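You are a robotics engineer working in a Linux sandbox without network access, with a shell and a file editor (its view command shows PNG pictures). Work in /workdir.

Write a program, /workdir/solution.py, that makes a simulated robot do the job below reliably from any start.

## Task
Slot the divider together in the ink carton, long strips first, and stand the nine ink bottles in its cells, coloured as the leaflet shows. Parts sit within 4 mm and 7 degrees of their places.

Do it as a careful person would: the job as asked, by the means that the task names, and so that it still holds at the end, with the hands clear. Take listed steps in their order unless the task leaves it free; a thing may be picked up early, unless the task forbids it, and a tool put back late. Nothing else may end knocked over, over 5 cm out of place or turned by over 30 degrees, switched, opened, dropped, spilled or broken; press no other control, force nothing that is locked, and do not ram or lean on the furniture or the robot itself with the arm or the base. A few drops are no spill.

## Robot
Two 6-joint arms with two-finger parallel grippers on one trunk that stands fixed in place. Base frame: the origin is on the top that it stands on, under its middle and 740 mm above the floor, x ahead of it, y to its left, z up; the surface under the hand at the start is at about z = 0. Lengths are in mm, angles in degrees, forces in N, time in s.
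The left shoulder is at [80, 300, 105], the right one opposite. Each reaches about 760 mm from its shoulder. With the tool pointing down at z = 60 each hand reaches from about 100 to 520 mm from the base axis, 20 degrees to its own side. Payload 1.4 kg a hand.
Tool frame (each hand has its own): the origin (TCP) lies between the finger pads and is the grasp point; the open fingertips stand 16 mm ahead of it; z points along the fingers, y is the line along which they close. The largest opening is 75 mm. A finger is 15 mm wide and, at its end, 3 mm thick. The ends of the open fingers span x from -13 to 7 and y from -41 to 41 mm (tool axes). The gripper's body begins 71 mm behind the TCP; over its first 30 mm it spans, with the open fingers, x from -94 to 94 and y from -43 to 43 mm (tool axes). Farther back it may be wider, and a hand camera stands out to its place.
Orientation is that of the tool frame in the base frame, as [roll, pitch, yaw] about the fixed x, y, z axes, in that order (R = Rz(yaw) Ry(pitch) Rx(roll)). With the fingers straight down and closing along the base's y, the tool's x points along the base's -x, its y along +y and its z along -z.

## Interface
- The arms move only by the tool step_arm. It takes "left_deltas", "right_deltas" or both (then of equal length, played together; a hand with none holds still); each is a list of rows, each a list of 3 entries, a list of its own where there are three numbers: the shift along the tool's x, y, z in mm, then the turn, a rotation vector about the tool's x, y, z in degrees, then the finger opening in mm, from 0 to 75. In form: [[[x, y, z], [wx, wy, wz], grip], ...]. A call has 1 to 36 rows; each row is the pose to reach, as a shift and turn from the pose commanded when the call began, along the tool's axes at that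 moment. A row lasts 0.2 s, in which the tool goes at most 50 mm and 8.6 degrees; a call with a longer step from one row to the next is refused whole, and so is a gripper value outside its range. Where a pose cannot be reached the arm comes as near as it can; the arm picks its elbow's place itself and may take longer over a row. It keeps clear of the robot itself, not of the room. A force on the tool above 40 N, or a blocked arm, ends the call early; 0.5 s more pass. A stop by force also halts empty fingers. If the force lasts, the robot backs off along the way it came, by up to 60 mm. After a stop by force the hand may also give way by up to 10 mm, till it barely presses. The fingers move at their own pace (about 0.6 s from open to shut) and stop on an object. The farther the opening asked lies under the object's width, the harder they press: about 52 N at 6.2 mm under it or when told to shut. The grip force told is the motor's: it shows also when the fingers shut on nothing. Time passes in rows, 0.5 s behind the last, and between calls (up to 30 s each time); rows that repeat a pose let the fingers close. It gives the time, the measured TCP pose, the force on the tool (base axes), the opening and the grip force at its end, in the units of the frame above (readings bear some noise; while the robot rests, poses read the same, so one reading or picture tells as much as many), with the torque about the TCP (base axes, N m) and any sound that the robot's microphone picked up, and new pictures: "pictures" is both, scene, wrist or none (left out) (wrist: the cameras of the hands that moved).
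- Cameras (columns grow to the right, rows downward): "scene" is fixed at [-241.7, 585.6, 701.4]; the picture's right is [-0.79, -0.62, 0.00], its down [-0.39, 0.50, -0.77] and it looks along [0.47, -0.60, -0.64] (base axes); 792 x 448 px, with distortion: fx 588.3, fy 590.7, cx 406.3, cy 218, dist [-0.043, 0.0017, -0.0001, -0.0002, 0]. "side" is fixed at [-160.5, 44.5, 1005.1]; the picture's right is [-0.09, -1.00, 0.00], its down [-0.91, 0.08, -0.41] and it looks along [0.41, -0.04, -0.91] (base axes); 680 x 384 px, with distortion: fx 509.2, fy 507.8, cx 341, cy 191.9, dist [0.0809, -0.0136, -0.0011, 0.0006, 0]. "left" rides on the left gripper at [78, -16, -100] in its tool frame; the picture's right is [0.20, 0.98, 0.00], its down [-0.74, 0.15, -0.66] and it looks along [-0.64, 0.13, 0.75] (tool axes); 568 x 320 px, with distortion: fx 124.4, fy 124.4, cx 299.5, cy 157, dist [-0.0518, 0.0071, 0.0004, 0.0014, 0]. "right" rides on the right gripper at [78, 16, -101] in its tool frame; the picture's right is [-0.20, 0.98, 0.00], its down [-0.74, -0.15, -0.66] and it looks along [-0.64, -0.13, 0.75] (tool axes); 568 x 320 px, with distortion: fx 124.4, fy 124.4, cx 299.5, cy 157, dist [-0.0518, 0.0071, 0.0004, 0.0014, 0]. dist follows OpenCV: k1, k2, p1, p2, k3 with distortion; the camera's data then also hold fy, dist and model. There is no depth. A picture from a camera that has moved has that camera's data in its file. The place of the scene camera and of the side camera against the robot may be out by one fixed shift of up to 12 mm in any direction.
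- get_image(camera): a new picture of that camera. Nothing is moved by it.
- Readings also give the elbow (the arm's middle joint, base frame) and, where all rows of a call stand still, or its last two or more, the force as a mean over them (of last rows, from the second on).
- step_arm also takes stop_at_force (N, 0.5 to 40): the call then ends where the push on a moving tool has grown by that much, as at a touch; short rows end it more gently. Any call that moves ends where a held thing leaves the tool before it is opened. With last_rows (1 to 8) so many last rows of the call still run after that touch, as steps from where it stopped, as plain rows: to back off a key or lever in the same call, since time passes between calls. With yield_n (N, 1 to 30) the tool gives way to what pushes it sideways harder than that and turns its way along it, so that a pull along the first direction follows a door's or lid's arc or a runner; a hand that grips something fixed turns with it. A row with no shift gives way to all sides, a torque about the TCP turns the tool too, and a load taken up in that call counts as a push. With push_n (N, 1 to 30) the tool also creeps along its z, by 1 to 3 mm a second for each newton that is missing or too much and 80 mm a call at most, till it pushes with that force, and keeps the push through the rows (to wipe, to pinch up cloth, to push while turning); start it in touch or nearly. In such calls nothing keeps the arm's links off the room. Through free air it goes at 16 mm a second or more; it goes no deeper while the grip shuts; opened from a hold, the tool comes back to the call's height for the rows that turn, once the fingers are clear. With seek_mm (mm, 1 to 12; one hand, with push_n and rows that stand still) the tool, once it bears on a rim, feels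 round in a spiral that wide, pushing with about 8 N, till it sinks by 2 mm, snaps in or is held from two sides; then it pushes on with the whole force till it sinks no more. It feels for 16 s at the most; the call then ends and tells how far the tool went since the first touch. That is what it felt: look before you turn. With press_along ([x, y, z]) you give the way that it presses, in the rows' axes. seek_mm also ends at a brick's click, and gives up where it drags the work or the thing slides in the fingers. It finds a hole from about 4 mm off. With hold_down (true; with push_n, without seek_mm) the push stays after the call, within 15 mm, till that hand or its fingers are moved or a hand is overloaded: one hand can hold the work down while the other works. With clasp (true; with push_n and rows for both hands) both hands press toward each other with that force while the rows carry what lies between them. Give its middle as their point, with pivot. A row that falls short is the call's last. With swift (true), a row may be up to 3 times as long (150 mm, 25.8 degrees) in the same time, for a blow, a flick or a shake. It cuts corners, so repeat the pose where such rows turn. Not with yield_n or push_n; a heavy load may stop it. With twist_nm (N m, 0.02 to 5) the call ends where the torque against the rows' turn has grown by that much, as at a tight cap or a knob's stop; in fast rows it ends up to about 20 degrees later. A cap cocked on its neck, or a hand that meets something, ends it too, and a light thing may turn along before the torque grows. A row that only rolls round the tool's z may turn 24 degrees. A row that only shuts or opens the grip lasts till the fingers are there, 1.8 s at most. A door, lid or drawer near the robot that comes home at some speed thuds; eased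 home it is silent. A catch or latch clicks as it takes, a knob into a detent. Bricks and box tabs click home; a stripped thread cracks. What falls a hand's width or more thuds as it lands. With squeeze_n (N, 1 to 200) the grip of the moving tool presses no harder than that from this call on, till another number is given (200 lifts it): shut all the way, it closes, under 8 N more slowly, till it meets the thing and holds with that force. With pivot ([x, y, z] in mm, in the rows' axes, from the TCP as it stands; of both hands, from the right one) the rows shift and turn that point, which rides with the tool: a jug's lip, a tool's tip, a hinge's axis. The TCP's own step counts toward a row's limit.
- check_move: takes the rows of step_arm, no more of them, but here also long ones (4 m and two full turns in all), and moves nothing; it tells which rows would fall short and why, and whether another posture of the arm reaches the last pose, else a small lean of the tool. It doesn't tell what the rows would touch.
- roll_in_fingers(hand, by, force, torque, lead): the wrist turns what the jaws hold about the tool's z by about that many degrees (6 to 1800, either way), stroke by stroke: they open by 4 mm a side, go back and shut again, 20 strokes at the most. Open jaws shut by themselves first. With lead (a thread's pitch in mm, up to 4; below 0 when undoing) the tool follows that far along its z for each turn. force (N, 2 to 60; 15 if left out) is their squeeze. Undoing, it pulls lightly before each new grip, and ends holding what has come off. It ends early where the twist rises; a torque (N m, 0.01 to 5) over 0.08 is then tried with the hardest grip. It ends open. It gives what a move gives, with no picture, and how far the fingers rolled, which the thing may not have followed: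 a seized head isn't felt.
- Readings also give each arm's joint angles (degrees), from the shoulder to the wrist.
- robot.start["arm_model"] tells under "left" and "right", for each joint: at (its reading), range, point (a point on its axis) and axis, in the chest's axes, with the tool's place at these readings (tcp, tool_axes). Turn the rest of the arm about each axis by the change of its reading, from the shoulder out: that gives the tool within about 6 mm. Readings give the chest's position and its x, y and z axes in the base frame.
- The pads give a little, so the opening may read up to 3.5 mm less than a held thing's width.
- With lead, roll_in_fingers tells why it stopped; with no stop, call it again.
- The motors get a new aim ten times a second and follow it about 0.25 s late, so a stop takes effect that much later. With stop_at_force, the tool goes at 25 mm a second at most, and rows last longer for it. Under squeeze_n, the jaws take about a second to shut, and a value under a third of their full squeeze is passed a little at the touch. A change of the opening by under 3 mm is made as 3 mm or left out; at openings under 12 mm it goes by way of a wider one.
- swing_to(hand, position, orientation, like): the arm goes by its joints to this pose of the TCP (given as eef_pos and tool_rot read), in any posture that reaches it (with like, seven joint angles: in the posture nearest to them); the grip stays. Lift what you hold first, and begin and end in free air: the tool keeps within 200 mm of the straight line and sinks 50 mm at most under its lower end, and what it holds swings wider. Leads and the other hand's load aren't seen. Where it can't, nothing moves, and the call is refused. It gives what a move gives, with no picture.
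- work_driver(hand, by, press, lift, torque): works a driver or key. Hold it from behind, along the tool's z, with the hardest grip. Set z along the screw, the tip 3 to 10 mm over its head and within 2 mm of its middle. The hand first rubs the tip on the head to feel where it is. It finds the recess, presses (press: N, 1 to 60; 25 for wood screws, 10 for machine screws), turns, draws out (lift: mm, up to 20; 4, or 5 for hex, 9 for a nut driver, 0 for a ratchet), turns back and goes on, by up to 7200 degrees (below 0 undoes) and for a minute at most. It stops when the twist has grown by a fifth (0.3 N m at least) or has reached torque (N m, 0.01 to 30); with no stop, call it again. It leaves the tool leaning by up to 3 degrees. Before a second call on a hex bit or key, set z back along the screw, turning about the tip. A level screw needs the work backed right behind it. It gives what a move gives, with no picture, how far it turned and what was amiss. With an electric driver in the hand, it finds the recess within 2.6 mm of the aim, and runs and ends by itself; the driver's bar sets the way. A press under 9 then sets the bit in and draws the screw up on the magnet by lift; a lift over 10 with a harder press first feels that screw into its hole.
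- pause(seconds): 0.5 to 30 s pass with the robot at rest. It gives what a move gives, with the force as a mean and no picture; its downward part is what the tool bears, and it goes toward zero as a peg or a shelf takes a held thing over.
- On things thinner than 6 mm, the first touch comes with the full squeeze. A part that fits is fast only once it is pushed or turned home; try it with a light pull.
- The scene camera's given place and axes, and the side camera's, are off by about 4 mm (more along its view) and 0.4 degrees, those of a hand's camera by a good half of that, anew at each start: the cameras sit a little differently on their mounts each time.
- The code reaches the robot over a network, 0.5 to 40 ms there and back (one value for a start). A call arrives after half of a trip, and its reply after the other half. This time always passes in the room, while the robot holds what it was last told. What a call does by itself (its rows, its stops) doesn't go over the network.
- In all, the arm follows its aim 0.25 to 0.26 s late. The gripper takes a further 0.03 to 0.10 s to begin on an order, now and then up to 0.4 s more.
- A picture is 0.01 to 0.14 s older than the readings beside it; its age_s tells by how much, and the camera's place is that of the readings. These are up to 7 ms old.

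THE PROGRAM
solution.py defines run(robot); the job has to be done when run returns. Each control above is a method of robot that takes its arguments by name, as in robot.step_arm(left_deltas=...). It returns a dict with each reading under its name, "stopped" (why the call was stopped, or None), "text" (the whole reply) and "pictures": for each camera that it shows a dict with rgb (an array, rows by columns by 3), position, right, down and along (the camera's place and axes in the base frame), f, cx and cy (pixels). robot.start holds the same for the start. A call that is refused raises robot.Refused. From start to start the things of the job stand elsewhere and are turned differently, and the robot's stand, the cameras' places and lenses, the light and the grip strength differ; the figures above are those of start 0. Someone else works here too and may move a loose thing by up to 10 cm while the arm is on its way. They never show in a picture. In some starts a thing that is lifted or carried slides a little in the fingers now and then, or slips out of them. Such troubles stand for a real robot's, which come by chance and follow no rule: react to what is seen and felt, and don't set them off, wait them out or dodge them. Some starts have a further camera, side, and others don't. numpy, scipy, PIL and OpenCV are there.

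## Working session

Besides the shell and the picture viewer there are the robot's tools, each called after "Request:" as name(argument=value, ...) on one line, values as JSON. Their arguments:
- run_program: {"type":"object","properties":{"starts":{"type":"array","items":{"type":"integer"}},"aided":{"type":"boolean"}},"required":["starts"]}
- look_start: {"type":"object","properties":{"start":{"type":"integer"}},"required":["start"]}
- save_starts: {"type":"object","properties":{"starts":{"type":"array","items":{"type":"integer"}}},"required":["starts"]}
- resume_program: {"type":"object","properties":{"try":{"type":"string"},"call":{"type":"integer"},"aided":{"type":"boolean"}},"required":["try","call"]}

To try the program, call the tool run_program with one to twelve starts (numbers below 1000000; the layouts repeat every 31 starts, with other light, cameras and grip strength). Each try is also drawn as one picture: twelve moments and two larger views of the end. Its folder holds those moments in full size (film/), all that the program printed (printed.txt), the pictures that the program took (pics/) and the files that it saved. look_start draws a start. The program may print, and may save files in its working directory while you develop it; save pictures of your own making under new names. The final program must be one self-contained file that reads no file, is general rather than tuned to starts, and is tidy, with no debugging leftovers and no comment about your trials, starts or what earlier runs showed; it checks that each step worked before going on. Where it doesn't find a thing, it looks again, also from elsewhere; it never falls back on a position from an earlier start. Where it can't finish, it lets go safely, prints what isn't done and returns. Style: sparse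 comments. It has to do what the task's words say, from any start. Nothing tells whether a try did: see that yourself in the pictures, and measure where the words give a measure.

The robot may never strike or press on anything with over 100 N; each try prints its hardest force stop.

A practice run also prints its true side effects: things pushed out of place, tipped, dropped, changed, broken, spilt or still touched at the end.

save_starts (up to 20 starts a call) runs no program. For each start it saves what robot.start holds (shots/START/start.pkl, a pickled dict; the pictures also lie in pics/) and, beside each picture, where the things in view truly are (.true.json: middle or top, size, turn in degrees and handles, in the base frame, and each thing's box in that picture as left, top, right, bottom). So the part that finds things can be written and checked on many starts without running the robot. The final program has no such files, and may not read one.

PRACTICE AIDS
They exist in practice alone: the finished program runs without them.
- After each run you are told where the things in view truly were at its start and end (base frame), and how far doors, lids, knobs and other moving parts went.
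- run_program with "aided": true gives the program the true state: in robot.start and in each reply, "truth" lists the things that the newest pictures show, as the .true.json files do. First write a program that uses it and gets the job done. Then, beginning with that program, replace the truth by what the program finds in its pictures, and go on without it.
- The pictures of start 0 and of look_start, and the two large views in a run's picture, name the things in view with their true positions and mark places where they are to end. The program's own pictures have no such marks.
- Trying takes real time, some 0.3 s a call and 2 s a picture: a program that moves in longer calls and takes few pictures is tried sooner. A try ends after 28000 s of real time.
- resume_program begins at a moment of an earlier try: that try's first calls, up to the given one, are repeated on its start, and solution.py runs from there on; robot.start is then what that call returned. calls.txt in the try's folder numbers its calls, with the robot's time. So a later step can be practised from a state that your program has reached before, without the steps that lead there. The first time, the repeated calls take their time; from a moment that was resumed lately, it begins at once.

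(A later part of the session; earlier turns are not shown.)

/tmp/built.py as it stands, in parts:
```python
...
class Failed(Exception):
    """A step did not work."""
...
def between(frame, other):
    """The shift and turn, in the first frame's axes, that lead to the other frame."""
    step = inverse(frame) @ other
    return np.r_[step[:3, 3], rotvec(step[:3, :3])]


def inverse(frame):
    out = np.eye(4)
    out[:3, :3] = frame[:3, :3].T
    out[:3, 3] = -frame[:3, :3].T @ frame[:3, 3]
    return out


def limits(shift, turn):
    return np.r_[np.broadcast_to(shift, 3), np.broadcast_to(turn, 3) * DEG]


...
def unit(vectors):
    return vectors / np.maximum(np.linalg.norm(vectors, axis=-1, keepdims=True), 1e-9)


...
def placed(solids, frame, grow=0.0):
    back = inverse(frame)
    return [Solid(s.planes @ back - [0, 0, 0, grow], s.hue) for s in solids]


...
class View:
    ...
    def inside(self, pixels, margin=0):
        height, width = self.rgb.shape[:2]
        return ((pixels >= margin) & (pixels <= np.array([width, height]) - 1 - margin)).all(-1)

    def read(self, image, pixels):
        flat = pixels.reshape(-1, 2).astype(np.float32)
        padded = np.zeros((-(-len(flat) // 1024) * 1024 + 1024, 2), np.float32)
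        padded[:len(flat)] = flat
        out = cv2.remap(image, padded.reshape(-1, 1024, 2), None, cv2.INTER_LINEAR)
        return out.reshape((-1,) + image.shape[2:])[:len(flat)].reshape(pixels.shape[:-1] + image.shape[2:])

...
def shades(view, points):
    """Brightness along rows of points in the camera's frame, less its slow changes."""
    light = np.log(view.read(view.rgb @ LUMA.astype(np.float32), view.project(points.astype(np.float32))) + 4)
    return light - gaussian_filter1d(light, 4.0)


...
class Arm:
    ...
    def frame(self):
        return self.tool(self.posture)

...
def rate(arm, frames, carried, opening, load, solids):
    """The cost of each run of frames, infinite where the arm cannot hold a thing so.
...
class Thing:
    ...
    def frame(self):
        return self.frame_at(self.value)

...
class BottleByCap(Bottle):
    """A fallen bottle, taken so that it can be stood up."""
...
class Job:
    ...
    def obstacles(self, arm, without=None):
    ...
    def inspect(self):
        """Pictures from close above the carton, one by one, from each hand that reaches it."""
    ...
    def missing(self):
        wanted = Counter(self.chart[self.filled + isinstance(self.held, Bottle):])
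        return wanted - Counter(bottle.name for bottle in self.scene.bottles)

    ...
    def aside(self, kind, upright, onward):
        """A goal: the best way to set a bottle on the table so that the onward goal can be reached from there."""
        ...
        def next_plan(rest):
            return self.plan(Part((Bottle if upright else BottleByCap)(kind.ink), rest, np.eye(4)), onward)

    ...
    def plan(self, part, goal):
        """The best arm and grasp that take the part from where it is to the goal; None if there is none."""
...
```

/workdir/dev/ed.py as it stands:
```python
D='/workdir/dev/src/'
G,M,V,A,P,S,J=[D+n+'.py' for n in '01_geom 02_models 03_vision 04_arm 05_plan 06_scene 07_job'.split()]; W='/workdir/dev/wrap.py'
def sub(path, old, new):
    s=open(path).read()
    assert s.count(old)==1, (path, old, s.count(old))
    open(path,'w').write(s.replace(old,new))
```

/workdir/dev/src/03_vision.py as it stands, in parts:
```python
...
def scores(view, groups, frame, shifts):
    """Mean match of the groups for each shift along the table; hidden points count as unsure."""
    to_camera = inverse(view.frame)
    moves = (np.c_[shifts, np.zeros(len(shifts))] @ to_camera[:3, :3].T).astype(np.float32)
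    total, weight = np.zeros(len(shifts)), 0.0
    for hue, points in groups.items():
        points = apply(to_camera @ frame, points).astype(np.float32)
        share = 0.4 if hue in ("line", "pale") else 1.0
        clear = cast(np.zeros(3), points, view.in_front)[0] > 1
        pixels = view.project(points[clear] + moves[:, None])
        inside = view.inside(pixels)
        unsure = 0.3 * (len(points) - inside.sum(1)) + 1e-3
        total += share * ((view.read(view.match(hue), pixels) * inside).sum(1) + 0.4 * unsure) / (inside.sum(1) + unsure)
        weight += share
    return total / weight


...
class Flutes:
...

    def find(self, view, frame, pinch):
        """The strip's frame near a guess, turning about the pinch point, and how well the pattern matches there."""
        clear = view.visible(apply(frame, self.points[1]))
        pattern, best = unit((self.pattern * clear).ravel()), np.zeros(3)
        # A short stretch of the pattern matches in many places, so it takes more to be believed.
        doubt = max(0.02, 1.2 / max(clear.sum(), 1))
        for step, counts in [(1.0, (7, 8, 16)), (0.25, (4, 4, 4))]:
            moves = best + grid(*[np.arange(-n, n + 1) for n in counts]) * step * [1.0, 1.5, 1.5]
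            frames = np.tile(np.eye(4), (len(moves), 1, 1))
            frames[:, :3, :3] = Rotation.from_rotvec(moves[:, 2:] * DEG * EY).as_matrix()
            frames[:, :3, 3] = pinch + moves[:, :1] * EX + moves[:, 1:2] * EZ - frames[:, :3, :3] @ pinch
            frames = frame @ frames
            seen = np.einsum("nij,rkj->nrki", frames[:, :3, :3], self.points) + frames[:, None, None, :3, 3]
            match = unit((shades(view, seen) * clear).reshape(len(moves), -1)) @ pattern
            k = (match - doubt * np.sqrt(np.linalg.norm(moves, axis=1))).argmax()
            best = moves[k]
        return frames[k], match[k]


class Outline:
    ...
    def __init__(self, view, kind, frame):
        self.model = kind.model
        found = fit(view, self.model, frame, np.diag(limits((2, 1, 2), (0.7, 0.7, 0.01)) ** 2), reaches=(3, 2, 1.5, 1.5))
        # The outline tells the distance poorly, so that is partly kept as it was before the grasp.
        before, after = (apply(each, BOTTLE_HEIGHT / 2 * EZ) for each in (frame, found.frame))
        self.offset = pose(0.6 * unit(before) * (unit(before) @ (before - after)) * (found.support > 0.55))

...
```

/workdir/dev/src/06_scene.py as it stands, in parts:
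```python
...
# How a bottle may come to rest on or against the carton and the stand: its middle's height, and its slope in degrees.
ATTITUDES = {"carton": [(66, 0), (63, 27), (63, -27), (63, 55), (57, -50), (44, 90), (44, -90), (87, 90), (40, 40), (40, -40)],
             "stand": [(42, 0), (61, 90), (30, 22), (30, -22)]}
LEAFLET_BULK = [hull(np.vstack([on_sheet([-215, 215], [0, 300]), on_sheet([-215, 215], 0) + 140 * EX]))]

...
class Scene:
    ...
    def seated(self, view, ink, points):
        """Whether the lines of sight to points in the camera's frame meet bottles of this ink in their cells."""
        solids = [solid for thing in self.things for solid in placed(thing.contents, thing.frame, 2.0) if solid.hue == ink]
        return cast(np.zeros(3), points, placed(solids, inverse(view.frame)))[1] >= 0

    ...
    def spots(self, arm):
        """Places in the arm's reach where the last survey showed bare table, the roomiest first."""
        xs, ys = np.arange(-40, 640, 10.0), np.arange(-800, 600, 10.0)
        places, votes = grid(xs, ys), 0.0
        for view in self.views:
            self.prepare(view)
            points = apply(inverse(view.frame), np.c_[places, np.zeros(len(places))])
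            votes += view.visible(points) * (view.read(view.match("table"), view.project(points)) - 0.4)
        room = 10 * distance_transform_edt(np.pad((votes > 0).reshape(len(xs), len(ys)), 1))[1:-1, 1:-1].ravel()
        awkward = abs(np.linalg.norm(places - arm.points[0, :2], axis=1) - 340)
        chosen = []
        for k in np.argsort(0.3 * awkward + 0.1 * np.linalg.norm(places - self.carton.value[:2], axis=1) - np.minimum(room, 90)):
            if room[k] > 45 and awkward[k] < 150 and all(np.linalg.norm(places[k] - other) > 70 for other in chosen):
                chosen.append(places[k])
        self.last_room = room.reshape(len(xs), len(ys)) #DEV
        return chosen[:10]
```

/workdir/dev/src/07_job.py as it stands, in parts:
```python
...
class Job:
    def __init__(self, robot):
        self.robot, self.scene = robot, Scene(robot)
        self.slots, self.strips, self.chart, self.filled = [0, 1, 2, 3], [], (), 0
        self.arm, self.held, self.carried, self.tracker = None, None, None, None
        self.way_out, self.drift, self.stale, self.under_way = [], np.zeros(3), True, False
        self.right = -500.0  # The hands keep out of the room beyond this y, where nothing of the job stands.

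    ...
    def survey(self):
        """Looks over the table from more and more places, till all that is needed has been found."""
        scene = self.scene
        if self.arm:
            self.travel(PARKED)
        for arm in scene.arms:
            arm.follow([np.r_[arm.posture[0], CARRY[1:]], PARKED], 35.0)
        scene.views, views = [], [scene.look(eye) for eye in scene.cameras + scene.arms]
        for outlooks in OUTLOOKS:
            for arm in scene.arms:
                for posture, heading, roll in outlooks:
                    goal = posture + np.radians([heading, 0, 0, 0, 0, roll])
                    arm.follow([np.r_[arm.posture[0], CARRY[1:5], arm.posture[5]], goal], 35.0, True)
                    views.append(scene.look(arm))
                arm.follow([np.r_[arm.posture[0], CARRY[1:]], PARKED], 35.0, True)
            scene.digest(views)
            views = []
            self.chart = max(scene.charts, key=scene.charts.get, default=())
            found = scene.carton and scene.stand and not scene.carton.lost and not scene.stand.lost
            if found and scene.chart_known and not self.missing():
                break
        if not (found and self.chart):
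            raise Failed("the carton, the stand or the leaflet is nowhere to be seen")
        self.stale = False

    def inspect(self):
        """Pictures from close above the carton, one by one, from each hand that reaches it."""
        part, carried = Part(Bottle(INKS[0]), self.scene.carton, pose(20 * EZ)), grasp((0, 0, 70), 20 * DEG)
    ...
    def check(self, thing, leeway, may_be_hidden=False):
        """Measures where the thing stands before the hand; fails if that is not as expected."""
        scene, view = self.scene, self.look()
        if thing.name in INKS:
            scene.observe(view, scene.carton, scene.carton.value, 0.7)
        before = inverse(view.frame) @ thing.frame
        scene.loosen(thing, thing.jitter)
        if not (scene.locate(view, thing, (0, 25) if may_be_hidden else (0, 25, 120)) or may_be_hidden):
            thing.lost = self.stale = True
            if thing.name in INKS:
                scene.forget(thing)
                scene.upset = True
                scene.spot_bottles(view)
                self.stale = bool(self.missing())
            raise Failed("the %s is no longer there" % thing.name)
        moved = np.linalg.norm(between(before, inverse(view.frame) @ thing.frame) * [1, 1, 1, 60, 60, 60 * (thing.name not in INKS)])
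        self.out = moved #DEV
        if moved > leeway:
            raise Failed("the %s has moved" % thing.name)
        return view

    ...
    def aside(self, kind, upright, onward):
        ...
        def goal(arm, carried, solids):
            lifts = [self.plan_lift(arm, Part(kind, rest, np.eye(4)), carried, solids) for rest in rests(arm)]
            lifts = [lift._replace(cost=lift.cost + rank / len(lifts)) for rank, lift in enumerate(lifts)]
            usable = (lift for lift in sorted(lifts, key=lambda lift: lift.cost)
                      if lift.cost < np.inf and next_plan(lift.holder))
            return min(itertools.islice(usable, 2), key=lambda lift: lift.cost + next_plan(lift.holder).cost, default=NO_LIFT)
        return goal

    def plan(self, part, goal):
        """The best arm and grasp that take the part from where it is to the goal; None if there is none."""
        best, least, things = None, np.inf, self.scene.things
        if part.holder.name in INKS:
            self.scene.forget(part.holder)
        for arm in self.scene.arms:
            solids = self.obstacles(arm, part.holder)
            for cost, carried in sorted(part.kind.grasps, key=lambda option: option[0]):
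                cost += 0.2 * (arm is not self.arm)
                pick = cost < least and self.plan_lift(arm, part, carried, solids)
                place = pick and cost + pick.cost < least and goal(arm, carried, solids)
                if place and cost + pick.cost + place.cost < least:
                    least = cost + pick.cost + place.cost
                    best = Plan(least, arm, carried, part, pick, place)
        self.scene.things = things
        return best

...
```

```bash
cd /workdir/dev; sed -n 330,600p src/07_job.py; cat wrap.py lib.py sol_wrap.py
```

```text
    def goals(self, kind, target):
        """Where a part may go next, each with the way to hold it: to its seat, or else by way of the table."""
        seat = self.into(kind, target)
        if isinstance(kind, Strip):
            return [(kind, seat)]
        upright, by_body = self.aside(kind, True, seat), BottleByBody(kind.ink)
        return [(BottleByCap(kind.ink), upright), (by_body, self.aside(by_body, False, upright)), (kind, seat), (kind, upright)]

    def parts(self, kind):
        """The parts that can be taken in this way, the likeliest first."""
        scene = self.scene
        if isinstance(kind, Strip):
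            return [Part(kind, scene.stand, slot_frame(slot)) for slot in self.slots[:1] if slot == len(self.strips)]
        bottles = [bottle for bottle in scene.bottles if bottle.name == kind.ink and bottle.round == (type(kind) is Bottle)]
        bottles.sort(key=lambda b: np.linalg.norm(b.value[:2] - scene.carton.value[:2]) - 2000 * min(b.score, 0.8))
        return [Part(kind, bottle, np.eye(4)) for bottle in bottles]

    def choose(self, kind, target):
        for way, goal in self.goals(kind, target):
            plans = []
            for part in self.parts(way):
                plans += filter(None, [self.plan(part, goal)])
                if plans and plans[-1].cost < 4:
                    break
            if plans:
                return min(plans, key=lambda plan: plan.cost)
        self.stale = self.scene.upset = True
        raise Failed("no %s is in sight and in reach" % kind.name)

    def replan(self, kind, target):
        """The way on for the part that is held."""
        for way, goal in self.goals(kind, target):
            if type(way) is type(self.held):
                place = goal(self.arm, self.carried, self.obstacles(self.arm))
                if place.cost < np.inf:
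                    return place
        raise Failed("there is no way on for the %s" % kind.name)

    # ---- taking and placing

    def take(self, plan):
        arm, kind, holder, frames = plan.arm, plan.part.kind, plan.part.holder, plan.pick.frames
        self.use(arm)
        self.carried, arm.grip = plan.carried, kind.wide
        self.approach(plan.pick)
        if rate(arm, holder.frame @ frames[None], self.carried, kind.wide - 4, kind.load, self.obstacles(arm, holder))[0] == np.inf:
            raise Failed("the way to the %s is no longer free" % kind.name)
        self.glide(holder, frames[-2:0:-1], 15.0)
        self.check(holder, 8)
        self.steer(holder, frames[1], 3.0, 2.0)
        self.glide(holder, frames[:1], 8.0)
        self.check(holder, 5)
        self.steer(holder, frames[0], (1.5, 1.0, 1.3), (1, 1.5, 1.2))
        self.way_out = self.postures(holder, frames)
        away = between(self.carried, inverse(arm.frame) @ holder.frame @ frames[0])
        arm.set_grip(0.0, squeeze_n=kind.squeeze)
        if not max(kind.width - 4.5, 1.5) < arm.opening < kind.width + 2:
            raise Failed("the %s is not between the fingers" % kind.name)
        self.held, self.carried, self.tracker = kind, nudged(self.carried, away * [1, 0, 1, 0, 1, 0]), None
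        self.under_way = True
        if holder is self.scene.stand:
            holder.model = stand_model(self.slots[1:])
            self.slots.pop(0)
        else:
            self.scene.forget(holder)
        self.look()
        self.withdraw()
        return plan.place

    def depths(self, entry):
        self.check(self.scene.carton, 20, True)
        return entry.depths(inverse(self.scene.carton.frame) @ self.arm.frame @ self.carried)

    def enter(self, entry):
        """Dips the first edge in, lays it against its side, and goes on down till the second edge is in too."""
        kind, carton = self.held, self.scene.carton
        gap, dip, push = kind.gap, kind.dip, kind.push
        for _ in range(3):
            self.check(carton, 15)
            self.steer(carton, entry.frame(-gap, -5), (1.3, 1.3, 2.5), (1.2, 0.8, 1.2))
            dipped = entry.frame(-gap, dip)
            self.glide(carton, [dipped], 3.0)
            self.steer(carton, dipped, (2.0, 2.0, 1.2), 1.5, tries=2, learn=False)
            if self.depths(entry)[0] > dip / 2:
                self.steer(carton, dipped, (2.0, 1.5, 1.4), (1.5, 1.0, 1.5), tries=2, learn=False)
                deep = kind.lead + 3.5
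                way = [entry.frame(push, dip + 0.5), entry.frame(push + 2.5, deep), entry.frame(push + 3.5, deep, kind.late_slant)]
                self.glide(carton, way, 2.0, False)
                self.drift += entry.way
                if self.depths(entry).min() > (deep - kind.lead * kind.late_slant) * 0.45:
                    return
                NOTE('second edge caught') #DEV
                self.glide(carton, [entry.frame(0, kind.lead - 2), entry.frame(0, dip)], 3.0, False)
                push += 1.5
            else:
                NOTE('first edge caught') #DEV
                gap += 1.0
            self.glide(carton, [entry.frame(-gap, -5)], 4.0, False)
        raise Failed("the %s has caught on an edge" % kind.name)

    def insert(self, place):
        kind, carton, entry = self.held, place.holder, place.entry
        floor = entry.sides[0]

        def level(depth):
            return entry.frame(-kind.play, depth, 0)

        self.approach(place)
        self.glide(carton, [*place.frames[-2:-1], entry.frame(-kind.gap, -5)], 10.0)
        self.enter(entry)
        if isinstance(kind, Strip):
            depth = floor - (5 if kind.size == "long" else 25)
            self.glide(carton, [level(kind.lead + 3.5), level(depth)], 2.5, False)
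            self.check(carton, 10, True)
            self.steer(carton, level(depth), (2, 1.0, 2.5), (1, 1.2, 0.8), tries=4, learn=False)
        for _ in range(3):
            self.glide(carton, [level(floor + 1.5)], 4.0, False)
            left = (entry.sides - self.depths(entry)).mean()
            if left < 1.5:
                break
        if left > kind.slack:
            raise Failed("the %s does not go down" % kind.name)
        self.let_go(kind.ajar)

    def lower(self, most):
        """Lowers the hand till something bears it."""
        arm, start = self.arm, self.arm.frame
        for depth in np.arange(5, most, 5.0):
            posture, room = arm.solve(pose(-depth * EZ) @ start)
            if room < -1 * DEG:
                break
            arm.follow([posture], 5.0)
            if arm.frame[2, 3] > start[2, 3] - depth + 4.5:
                break

    def set_down(self, place):
        self.approach(place)
        self.glide(place.holder, place.frames[-2:0:-1], 12.0)
        self.lower(45)
        self.let_go(self.held.wide)
        self.under_way = False
        self.withdraw()
        self.scene.spot_bottles(self.look())
        self.stale = bool(self.missing())

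    def press(self, kind, seat):
        """Pushes a strip down into its slots."""
        carton = self.scene.carton
        plan = self.plan(Part(StripToPress(kind.size), carton, seat), lambda *hold: NO_LIFT._replace(cost=0.01))
        if plan:
            self.use(plan.arm)
            self.carried, plan.arm.grip = plan.carried, 0.0
            self.approach(plan.pick)
            self.glide(carton, plan.pick.frames[-2:1:-1], 12.0)
            self.check(carton, 15)
            self.steer(carton, plan.pick.frames[2], 1.2, 2.0)
            self.lower(55)
            self.withdraw()

    def let_go(self, opening):
        self.held = None
        self.arm.set_grip(opening)

    def recover(self):
        """Brings the hand back up into free air, and looks the table over again if that is needed."""
        arm, scene = self.arm, self.scene
        if self.held:
            arm.note(self.robot.pause(seconds=1.0))
            if arm.opening < 0.5 * self.held.width:
                self.held, self.stale, scene.upset = None, True, True
                for bottle in scene.bottles:
                    bottle.score = 0.0
        if arm:
            if not self.held and arm.grip == 0:
                self.let_go(Bottle.ajar)
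            self.withdraw()
        for arm in scene.arms:
            if not arm.aim_known:
                arm.restate_aim()
        if self.stale:
            self.survey()

    def advance(self, kind, seat):
        """Does the next thing that brings a part of this kind to its seat; True once it is seen there."""
        self.recover()
        if self.held or not self.under_way:
            place = self.replan(kind, seat) if self.held else self.take(self.choose(kind, seat))
            (self.insert if place.entry else self.set_down)(place)
            return False
        seated = self.confirm(kind, seat)
        if not seated and kind.name == "short strip":
            self.press(kind, seat)
            seated = self.confirm(kind, seat)
        self.under_way = False
        if not seated:
            raise Failed("the %s is not in its seat" % kind.name)
        return True

    def put(self, kind, seat):
        """Seats a part, starting over from wherever a try goes wrong."""
        scene, troubles = self.scene, Counter()
        for _ in range(24):
            try:
                if self.advance(kind, seat):
                    scene.forget(nearest(scene.bottles, (scene.carton.frame @ seat)[:2, 3], 30))
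                    scene.upset = not all(bottle.round for bottle in scene.bottles)
                    return
            except (Failed, self.robot.Refused) as trouble:
                NOTE(trouble) #DEV
                troubles[str(trouble)] += 1
                if troubles[str(trouble)] == 4:
                    break
        raise Failed("; ".join(troubles))

    def work(self):
        scene = self.scene
        for (size, _), seat in zip(STAND_SLOTS, STRIP_SEATS):
            self.put(Strip(size), seat)
            self.strips.append((size, seat))
            scene.carton.model = carton_model(self.strips)
        for ink, cell in zip(self.chart, CELLS):
            self.put(Bottle(ink), cell)
            scene.carton.contents += [solid._replace(hue=ink) for solid in placed(BOTTLE_BULK, cell)]
            self.filled += 1

    def set_aside(self):
        """Puts the held part on a bare spot of the table."""
        arm, kind = self.arm, self.held
        seat = pose(STRIP_HEIGHT / 2 * EZ * isinstance(kind, Strip))
        lifts = [self.plan_lift(arm, Part(kind, standing(INKS[0], place), seat), self.carried, self.obstacles(arm))
                 for place in self.scene.spots(arm)]
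        place = min(lifts, key=lambda lift: lift.cost, default=NO_LIFT)
        if place.cost < np.inf:
            self.set_down(place)

    def clear_away(self):
        """Lets go of whatever is still held, on something that bears it, and parks the hand."""
        troubles, self.stale = (Failed, self.robot.Refused), False
        with contextlib.suppress(*troubles):
            self.recover()
            if self.held:
                self.set_aside()
        with contextlib.suppress(*troubles):
            if self.held:
                self.way_out = [self.arm.posture]
                self.lower(300)
                self.let_go(self.held.wide)
                self.withdraw()
            if self.arm:
                self.travel(PARKED)


def run(robot):
    job = Job(robot)
    try:
        job.work()
        print("Done: the divider is built and the nine bottles stand in their cells.")
    except Failed as trouble:
        print("Not done: %d of the 4 strips and %d of the 9 bottles are not in place (%s)."
              % (4 - len(job.strips), 9 - job.filled, trouble))
    job.clear_away()
"""Development wrapper: logs what the job does."""
import lib,pickle,time,os,traceback
from lib import *
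DROP=[None]; CFG={}; T0=time.time(); N=[0]; MOVES=[]; VIEWS=[]; TRUTH=[None]; FITS=[]
F=open('trace.txt','w',buffering=1)
def P(*a): print('%4.0f'%(time.time()-T0),*a,file=F)
class Spy:
    def __init__(s,robot,noside=False):
        s._r=robot; s.start=dict(robot.start); s.Refused=robot.Refused; s.n=0
        if noside: s.start['pictures']={k:v for k,v in robot.start['pictures'].items() if k!='side'}
    def __getattr__(s,k):
        f=getattr(s._r,k)
        def g(**kw):
            if k=='step_arm' and DROP[0] is not None:
                key=[x for x in kw if x.endswith('_deltas')][0]; rows=kw[key]
                if DROP[0]<len(rows)*0.2:
                    i=max(int(DROP[0]/0.2),0); DROP[0]=None
                    rows=[[a,b,50.0 if j>=i else c] for j,(a,b,c) in enumerate(rows[:i+2])]
                    f(**{**kw,key:rows}); r=dict(f(**{key:[[[0,0,0],[0,0,0],0.0]]},pictures='none')); s.n+=2; s.reply=r
                    r['stopped']='FORCED: the held thing left the tool'; P('   call',s.n,'STOPPED',r['stopped']); return r
                DROP[0]-=len(rows)*0.2+0.5
            r=f(**kw); s.n+=1; s.reply=r
            if r.get('truth'): TRUTH[0]=r['truth']
            if r.get('stopped'): P('   call',s.n,'STOPPED',r['stopped'])
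            for line in r['text'].split('\n'):
                if 'sound' in line or 'heard' in line: P('   call',s.n,line)
            return r
        return g
def hook(cls,name,after=None,before=None):
    f=getattr(cls,name)
    def g(self,*a,**k):
        if before: before(self,*a,**k)
        try: r=f(self,*a,**k)
        except Failed as e:
            pass
            raise
        if after: after(self,r,*a,**k)
        return r
    setattr(cls,name,g)
def fmt(v): return ' '.join('%.1f'%x for x in v)
def force(arm):
    r=arm.robot.reply; return np.array(r.get(arm.name+'_wrist_force',[0,0,0]))
def after_follow(arm,r,path,pace,learn=False,**k):
    MOVES.append((arm.name,*arm.log,arm.aim.copy(),arm.joints.copy(),arm.posture,arm.lag.copy(),force(arm),pace))
    e=between(arm.tool(arm.log[1]),arm.frame); R=arm.frame[:3,:3]
    P('      go#%d rows %d err %s | %s F %s'%(arm.robot.n,arm.log[4],fmt(R@e[:3]),fmt(np.degrees(arm.posture-arm.log[1])),fmt(force(arm))))
hook(Arm,'follow',after_follow)
hook(Arm,'steer',lambda s,r,goal,carried,tol,**k:P('    steer %.1f'%r,fmt(show6(between(goal,s.frame@carried)))))
hook(Arm,'set_grip',lambda s,r,*a,**k:P('    grip',a,s.opening))
def after_scene_look(sc,view,eye):
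    N[0]+=1; view.n=N[0]; VIEWS.append((view.n,view.eye.name,view.rgb.astype(np.uint8),view.focal,view.centre,view.dist,view.frame.copy(),TRUTH[0]))
hook(Scene,'look',after_scene_look)
def keep(view,tag,model,frame,extra=None):
    FITS.append((view.n,tag,model,frame,list(view.in_front),extra))
def after_look(job,view):
    if job.held and job.tracker is not CFG.get('tracker'):
        CFG['tracker']=job.tracker; DROP[0]=None
        if CFG['rng'].random()<CFG.get('drops' if job.held.width>CARD else 'strip_drops',0) and CFG.get('most',9)>0:
            CFG['most']=CFG.get('most',9)-1; DROP[0]=CFG['rng'].uniform(*CFG.get('when',(1.0,7.0))); P('DROP in %.1f s'%DROP[0])
    if job.held:
        m,c,fr,fro=job.last; d=show6(between(c,job.arm.mount@fr))
        P('  pic %d held %.2f'%(view.n,m),fmt(d),'w',job.arm.opening,'SLID' if abs(d).max()>2.5 or m<0.6 else '')
        front=view.in_front; view.in_front=fro; keep(view,'held',job.held.model,fr,inverse(job.arm.mount)@c); view.in_front=front
    else: keep(view,'none',Model(),np.eye(4)) if 0 else None
hook(Job,'look',after_look)
def after_locate(job,view,thing,*a,**k):
    r=job.out
    f,s=job.scene.last
    rel=fmt(show6(between(thing.frame,job.arm.frame@job.carried)))
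    if TRUTH[0] and thing.name=='carton':
        c=[t for t in TRUTH[0] if t['name']=='ink carton']; o=[t for t in TRUTH[0] if 'divider' in t['name'] or 'bottle' in t['name']]
        if c and o:
            C=on_table(*c[0]['centre'][:2],thing.value[2]+wrapped(c[0]['yaw']*DEG-thing.value[2],np.pi))
            mid=apply(inverse(thing.frame)@job.arm.frame@job.carried,[0,0,39.5*(job.held is not None and job.held.width>CARD)])
            t=min(o,key=lambda t:np.linalg.norm(apply(inverse(C),t['centre'])-mid))
            if job.held: rel+=' | true-est '+fmt(apply(inverse(C),t['centre'])-mid)+' tilt %d'%t['tilt']
            else: rel=' '.join('%s(%s)%d'%(t['name'][0],fmt(apply(inverse(C),t['centre'])),t['tilt']) for t in o if (abs(apply(inverse(C),t['centre']))<90).all() and ('divider' in t['name'] or t['tilt']>2 or t['centre'][2]>44))
    P('  pic %d %s out %.1f sup %.2f n %d surp %.0f at'%(view.n,thing.name,r,f.support,f.count,s),fmt(thing.value*[1,1,1/DEG,1,1/DEG][:len(thing.value)]),'| rel',rel)
    job.scene.prepare(view,thing); keep(view,thing.name,thing.model,f.frame)
hook(Job,'check',after_locate)
def after_plan(job,p,kind,*a):
    c=inverse(p.carried)
    P('PLAN',kind.name.split()[0],'call',job.scene.robot.n,p.arm.name,'cost %.1f tilt %.0f x %.0f'%(p.cost,np.degrees(np.arctan2(c[0,2],-c[2,2])),c[0,3]),'pick %.0f place %.0f'%(yaw_of(p.pick.frames[0])/DEG,yaw_of(p.place.frames[0])/DEG),*(['way',p.place.entry.way.round(),'angle %.0f'%(p.place.entry.angle/DEG)] if p.place.entry else ['ASIDE',p.place.holder.value.round(1)]),type(p.part.holder).__name__,p.part.holder.value.round(1))
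hook(Job,'choose',after_plan)
lib.NOTE=lambda t:P('NOTE',t)
hook(Strip,'shows',lambda k,r,view,frame:P('CHECK',r,'pic',view.n,'%.2f'%zigzag(view,k.span,frame)))
def after_shows(k,r,view,frame):
    f=fit(view,k.model,frame,np.diag(limits((3,2,4),(1,1,0.01))**2)); P('CHECK',r,'pic',view.n,'%.2f'%f.support,f.count,fmt(between(frame,f.frame)[:3]))
hook(Bottle,'shows',after_shows)
def after_survey(job,r,*a):
    sc=job.scene
    P('SURVEY',sc.carton.value*[1,1,1/DEG],sc.stand.value*[1,1,1/DEG],sc.leaflet[:2,3],[(''.join(c[0] for c in k),round(float(v),1)) for k,v in sc.charts.items()],' '.join('%s%d(%.0f,%.0f%s)%.2f'%(b.name[0],b.votes,*b.value[:2],'' if b.round else ',LYING %.0f'%(b.value[2]/DEG),b.score) for b in sc.bottles))
    if sc.upset:
        T={}
        for v in VIEWS[-len(sc.views):]:
            for t in v[-1] or []:
                if 'bottle' in t['name'] and (t['tilt']>3 or t['centre'][2]>45): T[(t['name'][0],*np.round(t['centre'][:2],-1))]=t
        P('TRUE fallen',*['%s(%s)t%d'%(t['name'][0],fmt(t['centre']),t['tilt']) for t in T.values()])
hook(Job,'survey',after_survey)
def dump(job,*a,**k):
    import copy
    sc=job.scene
    STATES.append((N[0],sc.robot.n,dict(arms=[(a.value,a.mount.copy(),a.joints,a.play) for a in sc.arms],things=[(t.name,t.value,t.score) for t in sc.things],views=[v.n for v in sc.views],cams=[c.value for c in sc.cameras],leaflet=sc.leaflet,slots=list(job.slots),strips=len(job.strips),bottles=len(sc.carton.contents)//2,arm=job.arm and job.arm.name,drift=job.drift.copy())))
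STATES=[]
hook(Job,'choose',before=dump)
hook(Job,'depths',lambda job,r,*a:P('    depths',fmt(r)))
hook(Scene,'fallen',lambda sc,r,view,ink,place:r and P('      fallen? pic',view.n,ink,fmt(r.value*[1,1,1/DEG,1,1/DEG]),'%.2f'%r.score))
hook(Job,'lower',lambda job,r,*a:P('    lowered to',fmt((job.arm.frame@job.carried)[:3,3])))
def main(robot,body=None,noside=False,**cfg):
    CFG.update(cfg,rng=np.random.default_rng(int(np.asarray(robot.start['pictures']['scene']['rgb'],int).sum())))
    spy=Spy(robot,noside)
    try: (body or lib.run)(spy)
    except Exception: P(traceback.format_exc()); print(traceback.format_exc().strip().split('\n')[-1][:200])
    finally:
        pickle.dump(STATES,open('states.pkl','wb')); pickle.dump(MOVES,open('moves.pkl','wb'))
        FITS[:]=[(n,t,(m.__class__.__name__,m.solids[0].hue,getattr(m,'lines',None),[tuple(s) for s in m.solids]),fr,[tuple(s) for s in fs],e) for n,t,m,fr,fs,e in FITS]
        pickle.dump((VIEWS,FITS),open('views.pkl','wb')); P('END'); print('real time %.0f s, %d pictures'%(time.time()-T0,N[0]))
import glob,sys
SRC='\n'.join(open(f).read().rstrip('\n')+'\n' for f in sorted(glob.glob('/workdir/dev/src/[0-9]*.py')))
open('/tmp/built.py','w').write(SRC)
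exec(compile(SRC,'/tmp/built.py','exec'),globals())
np.set_printoptions(suppress=True,linewidth=200,precision=2)
def overlay(view,items,crop=(170,0,430,220),s=3,title=''):
    x0,y0,x1,y1=crop
    im=view.rgb[y0:y1,x0:x1,::-1]; im=np.clip(im*min(3,220/np.percentile(im,99.5)),0,255).astype(np.uint8)
    im=cv2.resize(im,None,fx=s,fy=s,interpolation=cv2.INTER_CUBIC)
    for model,frame in items:
        mk=sort_edges(view,model,frame)
        if not len(mk.points): continue
        o,w=find_edges(view,mk,1.5)
        for u,k,oo,ww in zip(mk.pixels,mk.kinds,o,w):
            c=(0,0,255) if ww==0 else (255,0,255) if abs(oo)>0.8 else [(0,255,255),(255,255,0),(0,255,0),(255,255,255)][k]
            cv2.circle(im,(int(((u[0]-x0+.5)*s-.5)*16),int(((u[1]-y0+.5)*s-.5)*16)),16,c,-1,cv2.LINE_AA,4)
    cv2.putText(im,title,(3,14),0,0.5,(255,255,255),1)
    return im
def sheet(ims,n,path='/tmp/m.png'):
    ims=list(ims); H=max(i.shape[0] for i in ims);W=max(i.shape[1] for i in ims)
    ims=[np.pad(i,((0,H-i.shape[0]),(0,W-i.shape[1]),(0,0))) for i in ims]
    while len(ims)%n: ims.append(ims[0]*0)
    cv2.imwrite(path,np.vstack([np.hstack(ims[i:i+n]) for i in range(0,len(ims),n)]))
def pose_of(r,h):
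    T=np.eye(4); T[:3,:3]=Rotation.from_euler('xyz',r[h+'_tool_rot'],degrees=True).as_matrix(); T[:3,3]=r[h+'_eef_pos']; return T
def show6(v): return np.r_[v[:3],np.degrees(v[3:])]
LOG=[]
def DEBUG(*a): print(*a)
def yaw_of(frame): return np.arctan2(frame[1, 0], frame[0, 0])
import sys
sys.path.insert(0,'/workdir/dev')
import wrap
def run(robot):
    wrap.main(robot,noside=False,drops=0.12,most=1)
```

```bash
cd /workdir/dev; cp -r src src_bak6; cat > /tmp/e1.py <<'EOF'
from ed import *
sub(V,'''            seen = np.einsum("nij,rkj->nrki", frames[:, :3, :3], self.points) + frames[:, None, None, :3, 3]
            match = unit((shades(view, seen) * clear).reshape(len(moves), -1)) @ pattern
''','''            batches = np.array_split(frames, len(frames) // 300 + 1)
            match = np.concatenate([self.patterns(view, batch, clear) @ pattern for batch in batches])
''')
sub(V,'''    def find(self, view, frame, pinch):
        """The strip's frame near a guess''','''    def patterns(self, view, frames, clear):
        seen = np.einsum("nij,rkj->nrki", frames[:, :3, :3], self.points) + frames[:, None, None, :3, 3]
        return unit((shades(view, seen) * clear).reshape(len(frames), -1))

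    def find(self, view, frame, pinch):
        """The strip's frame near a guess''')
sub(J,'''        self.right = -500.0''','''        self.tried = Counter()
        self.right = -500.0''')
sub(J,'''                cost += 0.2 * (arm is not self.arm)
''','''                cost += 0.2 * (arm is not self.arm) + 0.5 * self.tried[arm, carried.tobytes()] ** 2
''')
sub(J,'''        self.use(arm)
        self.carried, arm.grip = plan.carried, kind.wide
''','''        self.tried[arm, plan.carried.tobytes()] += 1
        self.use(arm)
        self.carried, arm.grip = plan.carried, kind.wide
''')
sub(J,'''        self.under_way = True
''','''        self.under_way, self.tried = True, Counter()
''')
sub(J,'''            raise Failed("the carton, the stand or the leaflet is nowhere to be seen")
        self.stale = False
''','''            raise Failed("the carton, the stand or the leaflet is nowhere to be seen")
        self.stale = False
        if scene.upset and self.missing():
            any(not self.missing() for _ in self.inspect())
''')
EOF
python /tmp/e1.py; cat > build.py <<'EOF'
import glob,sys
src='\n'.join(open(f).read().rstrip('\n')+'\n' for f in sorted(glob.glob('/workdir/dev/src/[0-9]*.py')))
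out=''.join(l for l in src.splitlines(True) if '#DEV' not in l)
open(sys.argv[1] if len(sys.argv)>1 else '/workdir/solution.py','w').write(out)
compile(out,'solution.py','exec')
print(len(out.splitlines()),'lines')
for i,l in enumerate(out.splitlines(),1):
    if len(l)>120: print(i,len(l),l.strip()[:100])
EOF
python build.py /tmp/sol_test.py; python -m pyflakes /tmp/sol_test.py 2>&1 | head; ls /workdir /workdir/tries 2>/dev/null | head -50; df -h /workdir | tail -1
```

```text
1842 lines
383 121 total += share * ((view.read(view.match(hue), pixels) * inside).sum(1) + 0.4 * unsure) / (inside.sum
575 121 found = fit(view, self.model, frame, np.diag(limits((2, 1, 2), (0.7, 0.7, 0.01)) ** 2), reaches=(3, 
921 127 ATTITUDES = {"carton": [(66, 0), (63, 27), (63, -27), (63, 55), (57, -50), (44, 90), (44, -90), (87,
1174 123 solids = [solid for thing in self.things for solid in placed(thing.contents, thing.frame, 2.0) if so
1253 129 for k in np.argsort(0.3 * awkward + 0.1 * np.linalg.norm(places - self.carton.value[:2], axis=1) - n
1517 133 moved = np.linalg.norm(between(before, inverse(view.frame) @ thing.frame) * [1, 1, 1, 60, 60, 60 * (
1565 126 return min(itertools.islice(usable, 2), key=lambda lift: lift.cost + next_plan(lift.holder).cost, de
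1591 128 return [(BottleByCap(kind.ink), upright), (by_body, self.aside(by_body, False, upright)), (kind, sea
1598 124 bottles = [bottle for bottle in scene.bottles if bottle.name == kind.ink and bottle.round == (type(k
1630 132 if rate(arm, holder.frame @ frames[None], self.carried, kind.wide - 4, kind.load, self.obstacles(arm
1671 131 way = [entry.frame(push, dip + 0.5), entry.frame(push + 2.5, deep), entry.frame(push + 3.5, deep, ki
python3.13: No module named pyflakes
/workdir:
dev
pics
runs
shots
solution.py
start0
/dev/vda        252G  7.2G   74G   9% /Traceback (most recent call last):
  File "/tmp/e1.py", line 1, in <module>
    from ed import *
ModuleNotFoundError: No module named 'ed'
```

```bash
cd /workdir/dev; python - <<'EOF'
s=open('/tmp/e1.py').read()
s=s.replace('''            any(not self.missing() for _ in self.inspect())
''','''            for _ in self.inspect():
                if not self.missing():
                    break
''')
open('/tmp/e1.py','w').write(s)
EOF
PYTHONPATH=. python /tmp/e1.py; cat > /tmp/e2.py <<'EOF'
from ed import *
sub(V,'''        total += share * ((view.read(view.match(hue), pixels) * inside).sum(1) + 0.4 * unsure) / (inside.sum(1) + unsure)
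''','''        matched = (view.read(view.match(hue), pixels) * inside).sum(1)
        total += share * (matched + 0.4 * unsure) / (inside.sum(1) + unsure)
''')
sub(V,'''        found = fit(view, self.model, frame, np.diag(limits((2, 1, 2), (0.7, 0.7, 0.01)) ** 2), reaches=(3, 2, 1.5, 1.5))
''','''        spread = np.diag(limits((2, 1, 2), (0.7, 0.7, 0.01)) ** 2)
        found = fit(view, self.model, frame, spread, reaches=(3, 2, 1.5, 1.5))
''')
sub(S,'''ATTITUDES = {"carton": [(66, 0), (63, 27), (63, -27), (63, 55), (57, -50), (44, 90), (44, -90), (87, 90), (40, 40), (40, -40)],
''','''ATTITUDES = {"carton": [(66, 0), (63, 27), (63, -27), (63, 55), (57, -50), (44, 90), (44, -90), (87, 90),
                        (40, 40), (40, -40)],
''')
sub(S,'''        solids = [solid for thing in self.things for solid in placed(thing.contents, thing.frame, 2.0) if solid.hue == ink]
''','''        solids = [solid for thing in self.things for solid in placed(thing.contents, thing.frame, 2.0)
                  if solid.hue == ink]
''')
sub(S,'''        chosen = []
        for k in np.argsort(0.3 * awkward + 0.1 * np.linalg.norm(places - self.carton.value[:2], axis=1) - np.minimum(room, 90)):
''','''        remote, chosen = np.linalg.norm(places - self.carton.value[:2], axis=1), []
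        for k in np.argsort(0.3 * awkward + 0.1 * remote - np.minimum(room, 90)):
''')
sub(J,'''        moved = np.linalg.norm(between(before, inverse(view.frame) @ thing.frame) * [1, 1, 1, 60, 60, 60 * (thing.name not in INKS)])
''','''        levers = [1, 1, 1, 60, 60, 60 * (thing.name not in INKS)]
        moved = np.linalg.norm(between(before, inverse(view.frame) @ thing.frame) * levers)
''')
sub(J,'''            return min(itertools.islice(usable, 2), key=lambda lift: lift.cost + next_plan(lift.holder).cost, default=NO_LIFT)
''','''            return min(itertools.islice(usable, 2), key=lambda lift: lift.cost + next_plan(lift.holder).cost,
                       default=NO_LIFT)
''')
sub(J,'''        return [(BottleByCap(kind.ink), upright), (by_body, self.aside(by_body, False, upright)), (kind, seat), (kind, upright)]
''','''        return [(BottleByCap(kind.ink), upright), (by_body, self.aside(by_body, False, upright)),
                (kind, seat), (kind, upright)]
''')
sub(J,'''        bottles = [bottle for bottle in scene.bottles if bottle.name == kind.ink and bottle.round == (type(kind) is Bottle)]
''','''        upright = type(kind) is Bottle
        bottles = [bottle for bottle in scene.bottles if bottle.name == kind.ink and bottle.round == upright]
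''')
sub(J,'''        if rate(arm, holder.frame @ frames[None], self.carried, kind.wide - 4, kind.load, self.obstacles(arm, holder))[0] == np.inf:
''','''        hold = self.carried, kind.wide - 4, kind.load, self.obstacles(arm, holder)
        if rate(arm, holder.frame @ frames[None], *hold)[0] == np.inf:
''')
sub(J,'''                way = [entry.frame(push, dip + 0.5), entry.frame(push + 2.5, deep), entry.frame(push + 3.5, deep, kind.late_slant)]
''','''                way = [entry.frame(push, dip + 0.5), entry.frame(push + 2.5, deep),
                       entry.frame(push + 3.5, deep, kind.late_slant)]
''')
EOF
PYTHONPATH=. python /tmp/e2.py; python build.py; grep -n "DEV\|NOTE" ../solution.py; ls ../runs | tail -3; ls ../runs/$(ls ../runs | tail -2 | head -1)
```

```text
1862 lines
021_start58
021_start59
022_start49
calls.txt
film
film.png
moves.pkl
pics
printed.txt
solution.py
states.pkl
trace.txt
views.pkl
```

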